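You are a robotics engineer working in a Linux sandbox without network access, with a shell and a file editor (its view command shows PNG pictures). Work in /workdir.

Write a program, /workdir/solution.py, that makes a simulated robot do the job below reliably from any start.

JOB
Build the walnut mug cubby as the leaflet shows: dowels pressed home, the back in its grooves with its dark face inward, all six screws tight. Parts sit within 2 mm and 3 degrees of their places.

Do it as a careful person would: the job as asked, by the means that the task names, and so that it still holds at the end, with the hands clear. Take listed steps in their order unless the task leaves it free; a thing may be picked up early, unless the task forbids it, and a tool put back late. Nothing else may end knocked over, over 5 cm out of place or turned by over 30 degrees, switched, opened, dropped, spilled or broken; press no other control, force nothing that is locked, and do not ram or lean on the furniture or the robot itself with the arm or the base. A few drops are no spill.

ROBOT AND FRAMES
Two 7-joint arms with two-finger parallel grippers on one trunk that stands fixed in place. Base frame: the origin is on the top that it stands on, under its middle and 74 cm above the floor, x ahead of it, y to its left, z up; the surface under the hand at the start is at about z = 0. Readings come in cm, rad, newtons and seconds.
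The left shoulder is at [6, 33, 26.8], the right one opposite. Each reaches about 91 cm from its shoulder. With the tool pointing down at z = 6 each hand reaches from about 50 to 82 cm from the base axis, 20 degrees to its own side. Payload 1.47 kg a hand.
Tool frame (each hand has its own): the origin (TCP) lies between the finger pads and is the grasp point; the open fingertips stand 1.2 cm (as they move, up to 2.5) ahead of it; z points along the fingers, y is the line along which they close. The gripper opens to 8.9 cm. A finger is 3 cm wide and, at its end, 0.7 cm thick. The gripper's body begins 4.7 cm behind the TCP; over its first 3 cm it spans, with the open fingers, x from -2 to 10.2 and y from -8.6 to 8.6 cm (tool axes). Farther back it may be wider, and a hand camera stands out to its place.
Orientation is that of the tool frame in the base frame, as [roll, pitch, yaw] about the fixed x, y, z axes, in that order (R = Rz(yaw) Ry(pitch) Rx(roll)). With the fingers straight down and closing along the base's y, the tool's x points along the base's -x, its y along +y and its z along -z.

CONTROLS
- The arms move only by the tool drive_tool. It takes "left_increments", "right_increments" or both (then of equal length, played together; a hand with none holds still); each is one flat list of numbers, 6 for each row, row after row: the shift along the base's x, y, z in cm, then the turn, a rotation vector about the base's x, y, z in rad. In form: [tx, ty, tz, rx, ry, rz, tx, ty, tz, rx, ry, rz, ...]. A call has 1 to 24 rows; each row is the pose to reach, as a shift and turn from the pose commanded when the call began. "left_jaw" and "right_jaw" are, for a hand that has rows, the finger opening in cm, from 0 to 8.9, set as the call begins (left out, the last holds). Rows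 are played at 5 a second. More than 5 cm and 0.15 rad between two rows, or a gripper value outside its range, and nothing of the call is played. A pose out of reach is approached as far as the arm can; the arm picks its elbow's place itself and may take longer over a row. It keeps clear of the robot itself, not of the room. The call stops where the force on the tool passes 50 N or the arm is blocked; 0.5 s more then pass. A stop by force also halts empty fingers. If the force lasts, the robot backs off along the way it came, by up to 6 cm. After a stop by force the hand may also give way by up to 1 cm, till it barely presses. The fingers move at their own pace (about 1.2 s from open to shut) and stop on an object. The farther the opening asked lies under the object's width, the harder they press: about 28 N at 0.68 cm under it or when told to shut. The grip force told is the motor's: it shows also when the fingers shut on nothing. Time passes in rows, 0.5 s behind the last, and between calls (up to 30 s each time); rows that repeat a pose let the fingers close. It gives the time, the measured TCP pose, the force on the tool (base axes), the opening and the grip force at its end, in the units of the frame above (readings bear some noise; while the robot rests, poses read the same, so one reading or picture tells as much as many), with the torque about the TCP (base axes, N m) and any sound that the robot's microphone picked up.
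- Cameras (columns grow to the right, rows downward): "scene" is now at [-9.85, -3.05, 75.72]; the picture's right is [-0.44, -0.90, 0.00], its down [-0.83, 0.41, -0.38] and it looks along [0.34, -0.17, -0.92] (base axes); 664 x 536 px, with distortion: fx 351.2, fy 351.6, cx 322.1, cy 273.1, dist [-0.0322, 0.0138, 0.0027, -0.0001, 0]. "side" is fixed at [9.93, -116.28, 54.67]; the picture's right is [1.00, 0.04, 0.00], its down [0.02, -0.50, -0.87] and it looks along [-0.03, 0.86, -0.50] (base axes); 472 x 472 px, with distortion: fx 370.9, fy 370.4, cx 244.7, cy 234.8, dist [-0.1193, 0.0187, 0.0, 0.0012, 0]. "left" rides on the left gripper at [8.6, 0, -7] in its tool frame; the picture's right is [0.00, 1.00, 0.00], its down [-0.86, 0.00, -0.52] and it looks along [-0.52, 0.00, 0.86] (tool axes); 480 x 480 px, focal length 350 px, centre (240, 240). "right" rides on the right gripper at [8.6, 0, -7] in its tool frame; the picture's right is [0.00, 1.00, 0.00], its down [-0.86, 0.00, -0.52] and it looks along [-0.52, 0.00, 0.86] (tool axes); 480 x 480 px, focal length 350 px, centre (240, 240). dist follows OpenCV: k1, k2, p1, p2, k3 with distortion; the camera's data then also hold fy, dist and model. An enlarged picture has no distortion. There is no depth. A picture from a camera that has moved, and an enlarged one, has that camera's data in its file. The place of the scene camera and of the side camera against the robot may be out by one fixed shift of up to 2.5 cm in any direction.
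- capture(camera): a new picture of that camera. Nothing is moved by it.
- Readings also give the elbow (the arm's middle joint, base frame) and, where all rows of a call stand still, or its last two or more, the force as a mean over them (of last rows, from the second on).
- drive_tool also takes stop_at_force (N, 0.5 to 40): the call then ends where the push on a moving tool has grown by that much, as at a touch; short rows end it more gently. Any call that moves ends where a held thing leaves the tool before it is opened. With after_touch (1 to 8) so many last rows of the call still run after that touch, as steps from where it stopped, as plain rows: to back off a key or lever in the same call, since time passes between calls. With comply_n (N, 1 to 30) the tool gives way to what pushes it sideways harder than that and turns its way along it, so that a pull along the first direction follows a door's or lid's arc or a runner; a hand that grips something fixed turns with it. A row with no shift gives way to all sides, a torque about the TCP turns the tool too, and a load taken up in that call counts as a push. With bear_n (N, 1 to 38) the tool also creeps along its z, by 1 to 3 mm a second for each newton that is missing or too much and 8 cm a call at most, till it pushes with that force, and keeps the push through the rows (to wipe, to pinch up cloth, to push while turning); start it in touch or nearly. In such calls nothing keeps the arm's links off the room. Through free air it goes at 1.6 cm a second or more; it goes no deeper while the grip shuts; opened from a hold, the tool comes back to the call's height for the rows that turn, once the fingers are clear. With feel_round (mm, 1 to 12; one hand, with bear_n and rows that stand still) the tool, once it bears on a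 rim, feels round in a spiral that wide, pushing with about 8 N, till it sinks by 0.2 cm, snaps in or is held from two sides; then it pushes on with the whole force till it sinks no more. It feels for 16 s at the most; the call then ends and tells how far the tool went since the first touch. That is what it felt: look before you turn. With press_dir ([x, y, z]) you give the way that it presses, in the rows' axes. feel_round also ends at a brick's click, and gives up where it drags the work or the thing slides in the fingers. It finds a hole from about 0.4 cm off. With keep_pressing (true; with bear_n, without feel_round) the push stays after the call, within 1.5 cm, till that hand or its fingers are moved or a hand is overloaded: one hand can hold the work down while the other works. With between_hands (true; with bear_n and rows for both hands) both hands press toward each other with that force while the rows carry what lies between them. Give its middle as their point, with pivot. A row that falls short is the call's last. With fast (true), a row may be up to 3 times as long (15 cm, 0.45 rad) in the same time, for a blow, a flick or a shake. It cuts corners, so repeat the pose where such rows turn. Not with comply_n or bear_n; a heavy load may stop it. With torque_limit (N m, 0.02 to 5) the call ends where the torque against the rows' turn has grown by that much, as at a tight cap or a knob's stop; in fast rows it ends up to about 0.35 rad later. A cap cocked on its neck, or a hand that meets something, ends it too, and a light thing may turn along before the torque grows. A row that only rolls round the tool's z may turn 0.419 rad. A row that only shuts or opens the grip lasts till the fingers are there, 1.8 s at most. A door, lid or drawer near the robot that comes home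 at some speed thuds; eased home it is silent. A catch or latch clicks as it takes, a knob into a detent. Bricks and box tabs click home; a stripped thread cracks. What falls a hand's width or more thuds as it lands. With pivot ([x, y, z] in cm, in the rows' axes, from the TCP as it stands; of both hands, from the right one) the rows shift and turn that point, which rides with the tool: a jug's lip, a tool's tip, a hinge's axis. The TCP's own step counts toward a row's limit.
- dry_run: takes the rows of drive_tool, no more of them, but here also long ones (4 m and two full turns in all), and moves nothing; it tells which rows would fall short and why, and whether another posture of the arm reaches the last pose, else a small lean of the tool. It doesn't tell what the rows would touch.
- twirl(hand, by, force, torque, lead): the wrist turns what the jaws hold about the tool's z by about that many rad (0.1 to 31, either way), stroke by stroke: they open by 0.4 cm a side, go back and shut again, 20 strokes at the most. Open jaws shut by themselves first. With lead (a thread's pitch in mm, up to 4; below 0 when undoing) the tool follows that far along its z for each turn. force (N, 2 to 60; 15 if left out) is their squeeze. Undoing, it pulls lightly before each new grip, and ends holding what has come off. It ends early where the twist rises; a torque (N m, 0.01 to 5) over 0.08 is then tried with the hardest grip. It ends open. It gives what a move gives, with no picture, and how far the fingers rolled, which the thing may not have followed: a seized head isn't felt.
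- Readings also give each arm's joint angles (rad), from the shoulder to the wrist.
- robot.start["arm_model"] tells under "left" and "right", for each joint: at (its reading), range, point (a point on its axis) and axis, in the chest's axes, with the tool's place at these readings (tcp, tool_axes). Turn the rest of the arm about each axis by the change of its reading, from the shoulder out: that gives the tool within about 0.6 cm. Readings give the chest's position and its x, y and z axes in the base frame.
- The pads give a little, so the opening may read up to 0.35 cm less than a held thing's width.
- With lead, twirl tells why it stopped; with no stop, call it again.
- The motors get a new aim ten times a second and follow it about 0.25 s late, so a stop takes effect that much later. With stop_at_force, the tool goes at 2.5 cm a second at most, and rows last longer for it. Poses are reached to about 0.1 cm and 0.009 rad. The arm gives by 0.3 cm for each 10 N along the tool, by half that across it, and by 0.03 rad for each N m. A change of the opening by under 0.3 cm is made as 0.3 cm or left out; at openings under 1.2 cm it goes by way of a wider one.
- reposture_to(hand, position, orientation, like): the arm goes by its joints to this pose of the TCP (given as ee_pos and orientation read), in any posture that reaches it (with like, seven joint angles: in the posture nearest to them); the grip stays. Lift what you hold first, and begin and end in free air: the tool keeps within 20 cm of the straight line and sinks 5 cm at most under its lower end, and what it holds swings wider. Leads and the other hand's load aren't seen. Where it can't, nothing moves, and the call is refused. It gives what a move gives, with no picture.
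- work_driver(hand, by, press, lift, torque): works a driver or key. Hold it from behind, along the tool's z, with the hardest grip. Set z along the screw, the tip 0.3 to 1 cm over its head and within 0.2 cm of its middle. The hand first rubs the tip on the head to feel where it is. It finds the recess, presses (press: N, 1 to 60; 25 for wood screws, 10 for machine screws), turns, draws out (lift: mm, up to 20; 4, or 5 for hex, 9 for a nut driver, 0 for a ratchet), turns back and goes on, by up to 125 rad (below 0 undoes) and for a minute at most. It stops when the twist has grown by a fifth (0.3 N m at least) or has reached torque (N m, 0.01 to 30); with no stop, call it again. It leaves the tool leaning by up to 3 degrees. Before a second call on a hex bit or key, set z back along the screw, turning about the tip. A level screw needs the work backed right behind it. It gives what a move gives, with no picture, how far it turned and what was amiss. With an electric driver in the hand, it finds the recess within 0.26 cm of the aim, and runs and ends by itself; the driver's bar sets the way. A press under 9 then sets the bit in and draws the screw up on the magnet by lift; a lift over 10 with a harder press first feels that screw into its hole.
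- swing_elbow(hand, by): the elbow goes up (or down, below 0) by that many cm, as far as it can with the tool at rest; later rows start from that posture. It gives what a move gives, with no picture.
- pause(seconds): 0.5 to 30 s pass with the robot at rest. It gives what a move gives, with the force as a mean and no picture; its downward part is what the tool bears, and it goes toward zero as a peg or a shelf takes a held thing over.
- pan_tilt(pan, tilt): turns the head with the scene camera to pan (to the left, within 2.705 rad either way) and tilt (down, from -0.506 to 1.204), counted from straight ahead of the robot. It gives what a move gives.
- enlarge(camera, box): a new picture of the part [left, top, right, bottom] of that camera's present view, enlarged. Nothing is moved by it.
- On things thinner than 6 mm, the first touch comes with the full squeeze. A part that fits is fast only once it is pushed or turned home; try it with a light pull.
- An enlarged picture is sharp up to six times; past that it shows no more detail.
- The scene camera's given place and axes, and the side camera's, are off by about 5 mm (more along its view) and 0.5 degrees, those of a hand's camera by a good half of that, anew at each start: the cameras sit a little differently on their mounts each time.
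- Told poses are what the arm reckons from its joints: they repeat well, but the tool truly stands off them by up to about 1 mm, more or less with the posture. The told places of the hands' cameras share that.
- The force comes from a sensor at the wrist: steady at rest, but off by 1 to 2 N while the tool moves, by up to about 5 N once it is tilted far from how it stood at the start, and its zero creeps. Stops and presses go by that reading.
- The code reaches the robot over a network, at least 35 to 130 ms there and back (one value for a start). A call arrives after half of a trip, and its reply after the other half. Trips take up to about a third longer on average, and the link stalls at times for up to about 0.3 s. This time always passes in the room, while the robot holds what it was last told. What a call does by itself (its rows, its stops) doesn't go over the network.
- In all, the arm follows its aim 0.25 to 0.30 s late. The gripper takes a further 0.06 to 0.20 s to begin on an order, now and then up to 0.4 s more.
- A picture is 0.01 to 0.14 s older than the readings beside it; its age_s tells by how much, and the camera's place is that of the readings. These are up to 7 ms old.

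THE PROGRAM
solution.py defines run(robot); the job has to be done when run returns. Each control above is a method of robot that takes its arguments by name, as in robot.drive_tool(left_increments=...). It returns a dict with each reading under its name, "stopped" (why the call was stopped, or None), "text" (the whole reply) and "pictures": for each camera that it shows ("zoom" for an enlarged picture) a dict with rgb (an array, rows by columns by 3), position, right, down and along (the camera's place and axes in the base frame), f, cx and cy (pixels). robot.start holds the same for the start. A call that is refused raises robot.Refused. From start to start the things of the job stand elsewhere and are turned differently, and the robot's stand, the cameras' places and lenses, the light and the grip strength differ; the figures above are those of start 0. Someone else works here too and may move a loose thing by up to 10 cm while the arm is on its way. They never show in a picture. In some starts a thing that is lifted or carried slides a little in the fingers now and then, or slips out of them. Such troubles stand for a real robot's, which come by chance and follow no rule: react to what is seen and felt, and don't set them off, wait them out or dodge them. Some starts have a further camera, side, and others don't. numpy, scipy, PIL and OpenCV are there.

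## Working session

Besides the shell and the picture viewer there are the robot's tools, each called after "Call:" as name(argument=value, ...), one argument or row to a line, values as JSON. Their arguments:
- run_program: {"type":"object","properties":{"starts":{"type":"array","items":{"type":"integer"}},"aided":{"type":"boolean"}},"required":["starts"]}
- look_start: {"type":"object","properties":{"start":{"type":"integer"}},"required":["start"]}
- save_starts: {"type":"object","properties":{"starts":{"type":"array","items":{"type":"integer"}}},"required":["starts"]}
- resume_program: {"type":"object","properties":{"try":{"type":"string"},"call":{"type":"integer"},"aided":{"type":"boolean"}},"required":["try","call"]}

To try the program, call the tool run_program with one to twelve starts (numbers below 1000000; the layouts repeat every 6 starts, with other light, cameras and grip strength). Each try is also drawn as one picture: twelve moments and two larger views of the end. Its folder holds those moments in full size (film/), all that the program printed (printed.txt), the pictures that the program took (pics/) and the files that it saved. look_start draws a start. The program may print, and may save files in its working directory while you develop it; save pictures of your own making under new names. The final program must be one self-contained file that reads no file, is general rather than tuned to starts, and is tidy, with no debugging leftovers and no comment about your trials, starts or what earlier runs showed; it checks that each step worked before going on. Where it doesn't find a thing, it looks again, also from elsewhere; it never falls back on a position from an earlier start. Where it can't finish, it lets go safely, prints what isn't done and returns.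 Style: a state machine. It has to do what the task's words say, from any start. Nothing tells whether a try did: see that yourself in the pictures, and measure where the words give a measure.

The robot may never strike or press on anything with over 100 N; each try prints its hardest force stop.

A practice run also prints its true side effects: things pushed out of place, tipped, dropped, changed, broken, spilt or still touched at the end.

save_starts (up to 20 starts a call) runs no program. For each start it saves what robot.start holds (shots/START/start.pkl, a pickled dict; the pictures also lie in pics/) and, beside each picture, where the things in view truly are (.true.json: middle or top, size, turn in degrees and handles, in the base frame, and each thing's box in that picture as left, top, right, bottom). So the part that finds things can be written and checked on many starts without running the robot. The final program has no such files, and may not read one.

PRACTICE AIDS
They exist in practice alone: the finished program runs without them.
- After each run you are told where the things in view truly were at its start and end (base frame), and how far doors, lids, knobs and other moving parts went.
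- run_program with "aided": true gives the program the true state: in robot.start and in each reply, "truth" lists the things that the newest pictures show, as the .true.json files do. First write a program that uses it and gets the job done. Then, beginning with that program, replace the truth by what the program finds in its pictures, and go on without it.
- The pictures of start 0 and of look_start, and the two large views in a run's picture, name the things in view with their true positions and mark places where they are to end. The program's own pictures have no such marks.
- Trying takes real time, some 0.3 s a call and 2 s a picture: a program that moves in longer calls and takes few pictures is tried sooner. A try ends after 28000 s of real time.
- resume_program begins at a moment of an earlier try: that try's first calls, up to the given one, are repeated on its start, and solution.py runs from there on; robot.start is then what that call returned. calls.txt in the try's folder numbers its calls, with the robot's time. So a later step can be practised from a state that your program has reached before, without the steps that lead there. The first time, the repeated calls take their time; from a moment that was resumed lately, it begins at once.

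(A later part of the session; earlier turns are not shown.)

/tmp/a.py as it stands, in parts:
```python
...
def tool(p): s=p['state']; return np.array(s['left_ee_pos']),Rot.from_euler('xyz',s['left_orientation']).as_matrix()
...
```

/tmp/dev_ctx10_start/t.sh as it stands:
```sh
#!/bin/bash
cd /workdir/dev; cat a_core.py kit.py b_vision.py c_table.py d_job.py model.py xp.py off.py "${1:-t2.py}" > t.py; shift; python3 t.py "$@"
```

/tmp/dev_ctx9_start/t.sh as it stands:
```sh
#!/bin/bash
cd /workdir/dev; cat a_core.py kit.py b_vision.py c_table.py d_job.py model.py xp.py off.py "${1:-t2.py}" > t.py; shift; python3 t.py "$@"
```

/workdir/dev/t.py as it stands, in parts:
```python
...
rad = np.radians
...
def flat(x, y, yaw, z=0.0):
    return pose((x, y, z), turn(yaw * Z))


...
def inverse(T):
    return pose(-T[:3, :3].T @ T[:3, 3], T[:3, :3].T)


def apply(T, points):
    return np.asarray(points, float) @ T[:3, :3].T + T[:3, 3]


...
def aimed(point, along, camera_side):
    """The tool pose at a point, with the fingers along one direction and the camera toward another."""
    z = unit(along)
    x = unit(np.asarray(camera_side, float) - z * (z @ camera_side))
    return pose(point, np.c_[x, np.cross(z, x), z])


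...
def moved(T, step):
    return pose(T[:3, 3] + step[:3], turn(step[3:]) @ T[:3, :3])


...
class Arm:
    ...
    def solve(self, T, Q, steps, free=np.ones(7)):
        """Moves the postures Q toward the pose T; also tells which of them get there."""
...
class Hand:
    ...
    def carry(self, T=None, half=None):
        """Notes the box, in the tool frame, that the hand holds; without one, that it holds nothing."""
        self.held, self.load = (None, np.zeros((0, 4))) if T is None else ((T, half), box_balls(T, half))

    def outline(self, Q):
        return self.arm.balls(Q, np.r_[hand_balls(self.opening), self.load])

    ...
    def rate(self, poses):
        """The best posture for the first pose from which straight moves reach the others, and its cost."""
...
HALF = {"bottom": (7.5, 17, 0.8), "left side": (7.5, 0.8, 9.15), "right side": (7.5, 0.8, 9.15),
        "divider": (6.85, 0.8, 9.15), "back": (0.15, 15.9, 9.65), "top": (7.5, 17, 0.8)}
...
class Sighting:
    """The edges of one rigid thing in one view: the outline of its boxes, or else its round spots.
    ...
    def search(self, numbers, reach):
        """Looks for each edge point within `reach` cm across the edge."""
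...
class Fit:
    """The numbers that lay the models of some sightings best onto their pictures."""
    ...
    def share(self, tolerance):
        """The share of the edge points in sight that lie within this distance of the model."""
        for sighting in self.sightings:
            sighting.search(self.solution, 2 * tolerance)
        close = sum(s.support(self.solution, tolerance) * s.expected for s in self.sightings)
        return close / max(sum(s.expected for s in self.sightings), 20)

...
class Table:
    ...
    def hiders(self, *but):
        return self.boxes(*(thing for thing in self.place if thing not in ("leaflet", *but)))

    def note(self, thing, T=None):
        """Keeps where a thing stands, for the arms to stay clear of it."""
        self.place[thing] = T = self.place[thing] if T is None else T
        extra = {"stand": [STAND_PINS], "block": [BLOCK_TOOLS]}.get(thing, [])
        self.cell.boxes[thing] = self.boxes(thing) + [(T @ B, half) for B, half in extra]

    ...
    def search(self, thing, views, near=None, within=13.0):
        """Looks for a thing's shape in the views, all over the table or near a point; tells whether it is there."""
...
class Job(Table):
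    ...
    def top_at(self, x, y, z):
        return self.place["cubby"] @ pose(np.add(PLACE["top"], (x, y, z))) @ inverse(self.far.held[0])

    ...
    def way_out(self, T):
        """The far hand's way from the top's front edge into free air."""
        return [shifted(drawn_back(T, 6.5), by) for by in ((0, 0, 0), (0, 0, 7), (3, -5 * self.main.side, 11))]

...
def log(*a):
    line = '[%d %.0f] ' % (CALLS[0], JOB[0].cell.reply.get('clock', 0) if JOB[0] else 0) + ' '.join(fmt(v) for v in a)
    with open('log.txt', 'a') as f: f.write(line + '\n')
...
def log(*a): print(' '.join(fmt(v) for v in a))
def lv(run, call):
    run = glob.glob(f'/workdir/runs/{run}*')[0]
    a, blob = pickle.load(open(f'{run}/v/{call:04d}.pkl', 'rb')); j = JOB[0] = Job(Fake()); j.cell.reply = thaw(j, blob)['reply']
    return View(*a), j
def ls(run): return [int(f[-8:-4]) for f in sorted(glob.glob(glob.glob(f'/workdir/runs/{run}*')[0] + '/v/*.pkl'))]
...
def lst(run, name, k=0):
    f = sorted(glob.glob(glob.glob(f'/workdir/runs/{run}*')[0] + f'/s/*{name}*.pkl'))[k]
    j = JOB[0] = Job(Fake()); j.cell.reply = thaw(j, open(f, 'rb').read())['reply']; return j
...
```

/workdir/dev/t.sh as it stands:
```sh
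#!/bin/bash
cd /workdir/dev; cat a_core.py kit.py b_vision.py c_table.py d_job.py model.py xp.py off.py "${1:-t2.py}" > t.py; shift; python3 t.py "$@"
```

```bash
cd /workdir/runs; python3 - <<'EOF'
import glob,re
for f in sorted(glob.glob('05[5-9]*/log.txt')+glob.glob('06*/log.txt')):
    st=None;out=[]
    for l in open(f):
        if 'STATE' in l: st=' '.join(l.split()[3:5])
        if ' search ' in l and st and not st.startswith('survey'): out.append((l.split()[0][1:],st,l.split('search')[1].strip()))
        m=re.search(r'track (\w+) \[(.*?)\] share ([\d.]+)',l)
        if m and st and not st.startswith(('square','survey')):
            v=[float(x) for x in m.group(2).split()]
            if (abs(v[0])>.9 or abs(v[1])>.9 or abs(v[2])>3) : out.append((l.split()[0][1:],st,m.group(1),v,m.group(3)))
    print(f[:12],out[:5])
EOF
for s in 27 28 29 30 31 32 33 34 35 36 37 38; do echo $s $(grep -m3 ' site ' 066_start$s/log.txt | sed 's/.*cubby//; s/\[.*//'); done
```

```text
055_start7/l [('44', 'square_up None', 'cubby (28.21 24.12 0.00 | 3.08) 0.931')]
056_start8/l [('42', 'square_up None', 'cubby (28.61 23.64 0.00 | 16.96) 0.924'), ('67', 'square_up None', 'cubby (28.98 24.23 0.00 | 8.48) 0.921')]
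057_start14/ [('43', 'square_up None', 'cubby (28.55 23.52 0.00 | 23.06) 0.934'), ('56', 'square_up None', 'cubby (30.61 24.32 0.00 | 15.35) 0.933'), ('475', 'fetch_board divider', 'rack (20.66 67.89 0.00 | 7.21) 0.854'), ('478', 'fetch_board divider', 'rack (20.66 67.89 0.00 | 6.43) 0.877'), ('566', 'fetch_board back', 'rack (20.70 67.87 0.00 | 7.21) 0.852')]
058_start15/ [('51', 'square_up None', 'cubby (26.78 22.99 0.00 | -4.63) 0.929')]
059_start15/ [('51', 'square_up None', 'cubby (26.73 22.98 0.00 | -4.63) 0.929'), ('87', 'square_up None', 'cubby (26.75 22.51 0.00 | -0.84) 0.924')]
060_start15/ [('60', 'square_up None', 'cubby (27.25 22.97 0.00 | -2.31) 0.927')]
061_start15/ [('51', 'square_up None', 'cubby (28.25 24.24 0.00 | -0.77) 0.935'), ('874', 'fetch_screw top', 'stand (21.54 16.61 0.00 | 7.55) 0.359'), ('877', 'fetch_screw top', 'stand (24.98 16.46 0.00 | 9.44) 0.357'), ('880', 'fetch_screw top', 'stand (20.76 7.24 0.00 | -69.44) 0.19'), ('938', 'fetch_screw top', 'stand (21.92 16.45 0.00 | 10.38) 0.396')]
062_start16/ [('55', 'square_up None', 'cubby (28.51 24.34 0.00 | -3.08) 0.929')]
063_start17/ [('62', 'square_up None', 'cubby (27.95 23.59 0.00 | 13.04) 0.933')]
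063_start18/ [('66', 'square_up None', 'cubby (26.84 -25.10 0.00 | 0.00) 0.951')]
064_start17/ [('61', 'square_up None', 'cubby (27.95 23.58 0.00 | 10.73) 0.93')]
065_start19/ [('63', 'square_up None', 'cubby (30.54 32.07 0.00 | 10.79) 0.916'), ('76', 'square_up None', 'cubby (28.96 24.20 0.00 | 7.71) 0.916')]
065_start20/ [('62', 'square_up None', 'cubby (28.25 23.66 0.00 | 23.83) 0.924'), ('81', 'square_up None', 'cubby (30.98 24.16 0.00 | 16.12) 0.921'), ('107', 'square_up None', 'cubby (28.31 23.63 0.00 | 8.41) 0.92')]
065_start21/ [('55', 'square_up None', 'cubby (26.43 26.06 0.00 | -0.77) 0.92')]
065_start22/ [('58', 'square_up None', 'cubby (28.47 24.19 0.00 | 2.31) 0.92')]
065_start23/ [('62', 'square_up None', 'cubby (28.19 23.68 0.00 | 1.54) 0.933')]
065_start24/ [('67', 'square_up None', 'cubby (26.42 -26.23 0.00 | 0.77) 0.933')]
065_start25/ [('61', 'square_up None', 'cubby (31.70 15.87 0.00 | -1.48) 0.854'), ('72', 'square_up None', 'cubby (29.35 22.41 0.00 | -0.77) 0.916')]
065_start26/ [('58', 'square_up None', 'cubby (28.16 23.49 0.00 | 20.04) 0.908'), ('76', 'square_up None', 'cubby (30.49 24.53 0.00 | 13.88) 0.903'), ('88', 'square_up None', 'cubby (28.67 23.51 0.00 | 7.71) 0.903'), ('173', 'fetch_board left', 'rack', [-0.939, 0.17, 0.253], '0.926')]
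066_start27/ [('57', 'square_up None', 'cubby (26.61 26.14 0.00 | -0.06) 0.917')]
066_start28/ [('56', 'square_up None', 'cubby (28.78 23.89 0.00 | 0.77) 0.917'), ('169', 'fetch_board left', 'rack', [-0.912, 0.001, 0.525], '0.931')]
066_start29/ [('64', 'square_up None', 'cubby (27.97 23.83 0.00 | 4.63) 0.909')]
066_start30/ [('64', 'square_up None', 'cubby (28.72 -30.55 0.00 | -0.77) 0.924'), ('77', 'square_up None', 'cubby (27.92 -23.60 0.00 | 0.77) 0.928')]
066_start31/ [('62', 'square_up None', 'cubby (28.44 23.98 0.00 | 1.54) 0.938')]
066_start32/ [('60', 'square_up None', 'cubby (28.20 23.48 0.00 | 20.04) 0.933'), ('78', 'square_up None', 'cubby (30.31 24.35 0.00 | 13.88) 0.933'), ('89', 'square_up None', 'cubby (28.33 23.90 0.00 | 8.48) 0.929')]
066_start33/ [('55', 'square_up None', 'cubby (26.64 25.91 0.00 | -3.08) 0.925')]
066_start34/ [('56', 'square_up None', 'cubby (33.87 24.98 0.00 | 10.73) 0.924'), ('67', 'square_up None', 'cubby (29.80 24.05 0.00 | 0.77) 0.925')]
066_start35/ [('64', 'square_up None', 'cubby (28.45 23.63 0.00 | 4.63) 0.934')]
066_start36/ [('63', 'square_up None', 'cubby (26.68 -25.02 0.00 | 1.54) 0.933'), ('80', 'square_up None', 'cubby (28.31 -23.55 0.00 | -0.84) 0.939')]
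066_start37/ [('59', 'square_up None', 'cubby (28.40 24.25 0.00 | -3.08) 0.921')]
066_start38/ [('62', 'square_up None', 'cubby (28.39 23.53 0.00 | 23.06) 0.948'), ('80', 'square_up None', 'cubby (30.48 24.52 0.00 | 16.19) 0.944'), ('383', 'set_upright left', 'cubby', [-1.154, 0.09, 3.707], '0.988')]
27 (21.61 31.14 0.00 | -4.64) (26.56 26.27 0.00 | 1.29) (26.55 26.22 0.00 | 1.28)
28 (24.28 29.64 0.00 | 0.68) (28.79 24.01 0.00 | 0.20) (28.59 24.03 0.00 | 0.83)
29 (21.97 25.58 0.00 | -6.33) (28.09 23.65 0.00 | 4.13)
30 (20.22 -35.05 0.00 | 0.28) (28.67 -30.60 0.00 | -0.13) (27.88 -23.70 0.00 | 1.45)
31 (22.19 27.23 0.00 | 0.22) (28.48 24.11 0.00 | 0.88)
32 (23.95 23.98 0.00 | 11.28) (28.31 23.60 0.00 | 20.28) (30.33 24.40 0.00 | 14.02)
33 (21.39 31.16 0.00 | -4.68) (26.66 26.11 0.00 | -3.28) (25.82 26.11 0.00 | -1.10)
34 (24.12 29.48 0.00 | 0.73) (33.80 25.05 0.00 | 11.03) (29.81 24.29 0.00 | 1.06)
35 (21.45 25.63 0.00 | -5.71) (28.48 23.69 0.00 | 5.24)
36 (20.43 -34.77 0.00 | 0.62) (26.81 -25.05 0.00 | 1.86) (28.19 -23.55 0.00 | -0.57)
37 (22.65 28.25 0.00 | 0.36) (28.34 24.36 0.00 | -3.06) (29.14 23.89 0.00 | -0.44)
38 (24.39 23.53 0.00 | 11.33) (28.48 23.52 0.00 | 23.05) (30.60 24.54 0.00 | 16.28)
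```

```bash
cd /workdir/dev; cat > t2.py <<'EOF'
j=lst('066_start27','lay_top',0); h=j.far; side=1
q=np.array([1.59,-0.18,0.,2.751,-2.467,1.104,1.228]); q=h.arm.solve(j.top_at(0,0,0),[q],10)[0][0]
P,R=h.outline([q]); O,OR=j.main.outline(j.main.q); d=np.linalg.norm(P[0][:,None]-O[0][None],axis=-1)-R[:,None]-OR; a,b=np.unravel_index(d.argmin(),d.shape); print(a,b,d.min(),P[0][a],R[a],O[0][b],OR[b],len(h.arm.ball_radii))
def ok(y,ang):
    grip=aimed((-7.1,y*side,0),(np.cos(rad(ang)),side*np.sin(rad(ang)),0),-X)
    h.carry(inverse(grip),HALF['top'])
    home=j.top_at(0,0,0)
    return h.rate([j.top_at(-2.5,-3*side,4), j.top_at(0,0,2), home, *j.way_out(home)])[1]
for x,y in ((25,28),(25,24),(28,22),(30,26),(31,22)):
  for yaw in (-4,0,4,8,12):
    j.note('cubby',flat(x,y,rad(yaw)))
    print(x,y,yaw,' | '.join(' '.join('%4.1f'%ok(gy,ang) for ang in (41,48,55,62)) for gy in (-9.3,-11.5)))
EOF
./t.sh t2.py
```

```text
28 6 4.147415423785115 [ 6.4   15.209 20.768] 2.1 [ 8.935 24.718 26.81 ] 5.3 26
25 28 -4  inf  inf  inf  inf |  inf  inf  inf  inf
25 28 0  inf  inf  inf  inf |  inf  inf  inf  1.1
25 28 4  inf  inf  inf  1.4 |  inf  inf  1.0  1.6
25 28 8  inf  inf  0.9  inf |  inf  1.1  0.9  inf
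25 28 12  inf  0.9  2.4  inf |  2.2  0.9  3.4  inf
25 24 -4  inf  inf  inf  inf |  inf  inf  inf  inf
25 24 0  inf  inf  inf  1.1 |  inf  inf  inf  inf
25 24 4  inf  inf  1.1  1.8 |  inf  inf  1.1  2.1
25 24 8  inf  1.2  1.2  inf |  1.2  1.2  1.3  inf
25 24 12  1.3  1.3  3.7  inf |  1.3  1.3  inf  inf
28 22 -4  inf  inf  1.2  0.9 |  inf  inf  0.8  0.9
28 22 0  inf  inf  0.5  1.3 |  inf  0.7  0.8  1.5
28 22 4  inf  0.3  0.5  inf |  0.7  0.5  0.6  inf
28 22 8  0.4  0.3  2.3  inf |  0.6  0.3  3.1  inf
28 22 12  0.3  1.1  inf  2.8 |  0.4  1.9  inf  2.3
30 26 -4  inf  inf  inf  0.9 |  inf  inf  1.1  0.8
30 26 0  inf  inf  0.5  1.8 |  inf  1.1  0.5  2.0
30 26 4  inf  0.6  0.6  inf |  inf  0.3  0.9  inf
30 26 8  0.8  0.3  3.2  inf |  0.3  0.3  inf  inf
30 26 12  0.3  1.5  inf  2.8 |  0.3  2.6  inf  2.3
31 22 -4  inf  inf  0.5  0.9 |  inf  0.7  0.5  0.9
31 22 0  inf  0.3  0.5  3.3 |  0.8  0.3  0.5  3.6
31 22 4  0.4  0.3  1.7  inf |  0.3  0.3  2.2  inf
31 22 8  0.2  0.5  inf  inf |  0.3  1.1  inf  2.8
31 22 12  0.3  inf  inf  1.9 |  0.4  inf  inf  1.7
```

```bash
cd /workdir/runs; for s in 27 28 29 30 31 32 33 34 35 36 37; do echo -n "$s: "; grep -E 'sink|pull|second touch|third|STATE press_upright' 066_start$s/log.txt | sed -E 's/^\[[0-9 ]*\] //; s/STATE.*/|/; s/pull ([-0-9.e]+).*/P\1/; s/(second|third) touch.* ([-0-9.]+) *\]/t\2/; s/sink (.*) (.*) (.*)/s(\1,\2)\3/' | tr '\n' ' '; echo; done; grep -h 'force on the tool' 066*/log.txt | cut -c1-60; grep -h pressed 066*/log.txt | awk '{print $4}' | sort -n | awk '{a[NR]=$1} END {print a[1],a[int(NR*.1)],a[int(NR/2)],a[int(NR*.9)],a[NR],NR}'; grep -h TROUBLE 066*/log.txt | cut -d' ' -f3- | sort | uniq -c
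```

```text
27: s(1,0)0.0113 P0 s(0,0)0.441 P-0.1 t0.601 P0 t0.621 | s(1,0)0.0264 P0.1 s(0,0)0.476 P-0.3 t0.626 P-0.1 t0.656 | s(1,0)-0.079 P0.4 s(0,0)0.311 P9.4 t0.441 P9.7 t0.481 | 
28: s(1,0)-0.484 P0.3 s(0,0)-0.0437 P0.3 t0.106 P0 t0.156 | s(1,0)-0.0402 P-0.1 s(0,0)0.00975 P-0.1 t0.53 P-9.7 s(0.13,0)0.55 P0.9 t0.54 P0.6 t0.58 | s(1,0)-0.05 P0.5 s(0,0)-0.09 P0.5 t-0.03 P0.4 s(0.13,0)-0.04 P0.2 t-0.04 P0.4 s(-0.13,0)-0.07 P-0.2 t-0.06 P0.7 s(0,0.12)-0.04 P0.6 t-0.05 P0.4 s(0,-0.12)0.36 P9.3 t0.49 P9.5 t0.52 | 
29: s(1,0)0.0514 P0 s(0,0)0.471 P0 t0.661 P0 t0.691 | s(1,0)-0.00852 P0.1 s(0,0)-0.0185 P0 t0.111 P0 s(0.13,0)-0.0485 P-0.2 t-0.009 P0 s(-0.13,0)0.431 P0.1 t0.561 P0.1 t0.571 | s(1,0)0.0468 P0.5 s(0,0)0.427 P8.6 t0.547 P9.4 t0.587 | 
30: s(1,0)0.0627 P0.1 s(0,0)0.483 P0 t0.643 P0.2 t0.673 | s(1,0)0.0881 P-0.3 s(0,0)0.558 P-0.3 t0.688 P0.5 t0.758 | s(1,0)0.0663 P-0.2 s(0,0)0.416 P9 t0.576 P8.6 t0.596 | 
31: s(1,0)0.033 P0 s(0,0)0.453 P0.2 t0.623 P0.3 t0.653 | s(1,0)0.0321 P-0.5 s(0,0)0.462 P0 t0.592 P-0.1 t0.622 | s(1,0)0.0258 P0.4 s(0,0)0.406 P-1.4 t0.576 P9.1 t0.626 | 
32: s(1,0)8.44e-05 P0 s(0,0)0.43 P0 t0.62 P0.3 t0.64 | s(1,0)-0.024 P-0.3 s(0,0)-0.024 P-0.1 t0.646 P-6.1 s(0.13,0)0.626 P0.5 t0.646 P0.5 t0.656 | s(1,0)0.0123 P0.2 s(0,0)0.432 P9.2 t0.532 P9.5 t0.572 | 
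33: s(1,0)0.0474 P0 s(0,0)0.477 P0 t0.637 P0.1 t0.657 | s(1,0)0.036 P0.5 s(0,0)0.526 P0.2 t0.606 P0.7 t0.666 | s(1,0)0.0396 P-0.2 s(0,0)0.46 P8.6 t0.57 P8.8 t0.62 | 
34: s(1,0)0.0381 P-0.1 s(0,0)0.478 P0 t0.638 P0.2 t0.678 | s(1,0)0.0202 P0.2 s(0,0)0.45 P-0.1 t0.59 P0.1 t0.65 | s(1,0)0.042 P0.1 s(0,0)0.392 P-0.2 t0.582 P9.2 t0.612 | 
35: s(1,0)0.0579 P0.2 s(0,0)0.518 P0 t0.698 P0.1 t0.718 | s(1,0)0.0352 P0 s(0,0)0.465 P0 t0.595 P0.2 t0.625 | s(1,0)0.0214 P0.2 s(0,0)0.0114 P-0.1 t0.021 P0.1 s(0.13,0)0.0314 P0.2 t0.561 P9.2 t0.591 | 
36: s(1,0)-0.000742 P0.1 s(0,0)0.0193 P0 t-0.011 P0.1 s(0.13,0)0.489 P0 t0.599 P0.1 t0.609 | s(1,0)0.04 P0 s(0,0)0.49 P0.4 t0.6 P-0.1 t0.65 | s(1,0)0.0641 P0.3 s(0,0)0.474 P9.3 t0.564 P9.7 t0.574 | 
37: s(1,0)0.00858 P-0.2 s(0,0)0.479 P0.1 t0.619 P0.2 t0.679 | s(1,0)-0.0394 P0.2 s(0,0)-0.0394 P-0.2 t0.521 P-7.7 s(0.13,0)0.471 P0 t0.541 P0.4 t0.561 | s(1,0)-0.00168 P0.5 s(0,0)0.388 P0.7 t0.558 P10.3 t0.588 | 
[913 1582] STOP work_driver the force on the tool passed its
[913 1636] worked the force on the tool passed its limit at 
[139 205] STOP drive_tool stopped in row 1 (left hand): the 
[139 206]    press [-0.4  0.   2.4] height -0.277 stopped in
[139 206] pressed -0.277 [-0.4  0.   2.4] stopped in row 1 (
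[1008 2075] STOP work_driver the force on the tool passed it
[1008 2080] worked the force on the tool passed its limit at
[225 324] STOP drive_tool stopped in row 1 (left hand): the 
[225 325]    press [-0.4  0.4  2.7] height -0.212 stopped in
[225 325] pressed -0.212 [-0.4  0.4  2.7] stopped in row 1 (
-0.416 -0.298 -0.171 -0.12 -0.0762 101
      6 TROUBLE check_screw the driver isn't seen in the hand None
      3 TROUBLE drive_screw the driver isn't seen in the hand None
      6 TROUBLE lay_top the right hand can't reach its place None
      7 TROUBLE return_driver the driver doesn't go into its hole None
      3 TROUBLE set_upright the board isn't seen in the left hand None
      1 TROUBLE set_upright the bottom has been moved None
      1 TROUBLE set_upright the left side doesn't go onto its dowels None
      6 TROUBLE square_up the right hand can't reach its place None
```

```bash
cd /workdir/dev; cat > t2.py <<'EOF'
import re
def log(*a): pass
for f in sorted(glob.glob('/workdir/runs/066*/log.txt'))[::-1][:9]:
    run=f.split('/')[3]; L=open(f).read().split('\n'); st=''; seen=set()
    for l in L:
        if 'STATE' in l: st=l.split()[3]
        m=re.match(r'\[(\d+) \d+\] held (\w+) 0 ',l)
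        if m and st=='set_upright' and m.group(1) not in seen:
            seen.add(m.group(1)); c=int(m.group(1)); cs=ls(run); a=cs[cs.index(c)-1]
            v1,_=lv(run,a); v2,j=lv(run,c); h=j.main; B,half=h.held; out=[]
            for k in (0,.15,.3):
                ss=[Sighting(v,lambda n: v1.tool@moved(np.eye(4),n[:6])@B,[(np.eye(4),half)],j.hiders(),image=v.unwooden+k*v.grey) for v in (v1,v2)]
                fit=Fit(ss,(.4,.15,.4,.015,.08,.008),2.0); foot=apply(moved(np.eye(4),fit.numbers)@B,(0,0,-9.15))
                out.append('%.2f %s'%(fit.share(.08),foot.round(2)))
            print(run[-2:],c,*out,sep=' | ')
EOF
./t.sh t2.py
```

```text
38 | 273 | 0.49 [-0.34 -0.05 16.9 ] | 1.00 [-0.33 -0.04 16.89] | 0.99 [-0.33 -0.04 16.89]
38 | 279 | 0.53 [-0.34 -0.04 16.91] | 0.99 [-0.34 -0.05 16.89] | 0.98 [-0.34 -0.05 16.89]
38 | 285 | 0.58 [-0.33 -0.04 16.93] | 1.00 [-0.33 -0.04 16.9 ] | 0.98 [-0.33 -0.04 16.9 ]
38 | 291 | 0.57 [-0.34 -0.04 16.91] | 1.00 [-0.33 -0.04 16.89] | 0.99 [-0.33 -0.04 16.88]
37 | 219 | 0.94 [-0.26 -0.02 16.89] | 0.99 [-0.26 -0.01 16.88] | 0.98 [-0.26 -0.01 16.88]
37 | 393 | 1.00 [-0.26 -0.02 16.79] | 0.98 [-0.25 -0.02 16.78] | 0.98 [-0.25 -0.02 16.77]
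37 | 570 | 1.00 [-0.25 -0.04 16.79] | 0.97 [-0.25 -0.04 16.78] | 0.94 [-0.25 -0.03 16.67]
36 | 239 | 0.87 [-0.28 -0.1  16.67] | 0.99 [-0.28 -0.1  16.69] | 0.99 [-0.27 -0.09 16.67]
36 | 418 | 1.00 [-0.18 -0.02 16.68] | 0.98 [-0.18 -0.02 16.67] | 0.98 [-0.18 -0.02 16.67]
36 | 590 | 1.00 [-0.31  0.02 16.81] | 0.94 [-0.31  0.02 16.83] | 0.88 [-0.31  0.02 16.86]
35 | 205 | 0.77 [-0.38  0.02 16.94] | 1.00 [-0.38  0.02 16.93] | 0.99 [-0.38  0.02 16.92]
35 | 375 | 0.99 [-0.43 -0.06 16.83] | 0.99 [-0.43 -0.05 16.81] | 0.98 [-0.42 -0.05 16.8 ]
35 | 543 | 0.97 [-0.35 -0.01 16.71] | 0.92 [-0.34 -0.01 16.71] | 0.82 [-0.33 -0.02 16.71]
34 | 244 | 0.96 [-0.17  0.06 16.8 ] | 0.99 [-0.17  0.06 16.79] | 0.98 [-0.17  0.06 16.77]
34 | 410 | 0.99 [-0.22  0.03 16.75] | 0.99 [-0.22  0.03 16.73] | 0.99 [-0.22  0.03 16.73]
34 | 575 | 0.97 [-0.25  0.05 16.76] | 0.92 [-0.25  0.05 16.77] | 0.88 [-0.24  0.06 16.69]
33 | 293 | 0.97 [-0.37 -0.03 16.84] | 0.98 [-0.36 -0.02 16.81] | 0.98 [-0.37 -0.03 16.81]
33 | 463 | 1.00 [-0.33  0.05 16.91] | 0.98 [-0.32  0.05 16.88] | 0.98 [-0.32  0.05 16.87]
33 | 625 | 0.98 [-0.36 -0.06 16.9 ] | 0.92 [-0.36 -0.06 16.89] | 0.76 [-0.35 -0.07 16.84]
32 | 247 | 0.89 [-0.31  0.04 16.8 ] | 1.00 [-0.29  0.05 16.8 ] | 1.00 [-0.29  0.05 16.8 ]
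32 | 421 | 0.99 [-0.38 -0.01 16.78] | 1.00 [-0.38 -0.01 16.77] | 0.97 [-0.38 -0.01 16.78]
32 | 593 | 0.99 [ 0.39  0.17 16.83] | 0.98 [ 0.4   0.17 16.82] | 0.92 [ 0.4   0.17 16.82]
31 | 202 | 0.81 [-0.34  0.04 16.8 ] | 0.98 [-0.33  0.05 16.8 ] | 0.98 [-0.33  0.04 16.81]
31 | 366 | 0.99 [-0.42  0.04 16.85] | 0.99 [-0.42  0.05 16.83] | 0.99 [-0.42  0.05 16.82]
31 | 527 | 1.00 [-0.4   0.02 16.84] | 0.99 [-0.4   0.02 16.78] | 0.89 [-0.39  0.01 16.66]
30 | 288 | 0.93 [-0.35  0.02 16.82] | 0.99 [-0.35  0.02 16.82] | 0.99 [-0.35  0.02 16.82]
30 | 455 | 1.00 [-0.31 -0.02 16.84] | 0.99 [-0.31 -0.02 16.82] | 0.98 [-0.31 -0.02 16.82]
30 | 633 | 0.98 [-0.22 -0.01 16.85] | 0.86 [-0.21 -0.01 16.8 ] | 0.72 [-0.21 -0.03 16.79]
```

```bash
cd /workdir/dev; ls
```

```text
a_core.py
b_vision.py
brief.sh
c_table.py
d_job.py
dry.py
dry.sh
e1.py
ed.sh
hop.py
hop.sh
kit.py
last.sh
lastv.py
mk.sh
model.py
mont.py
off.py
old
sub.py
t.py
t.sh
t2.py
t3.py
t4.py
up.txt
xp.py
```

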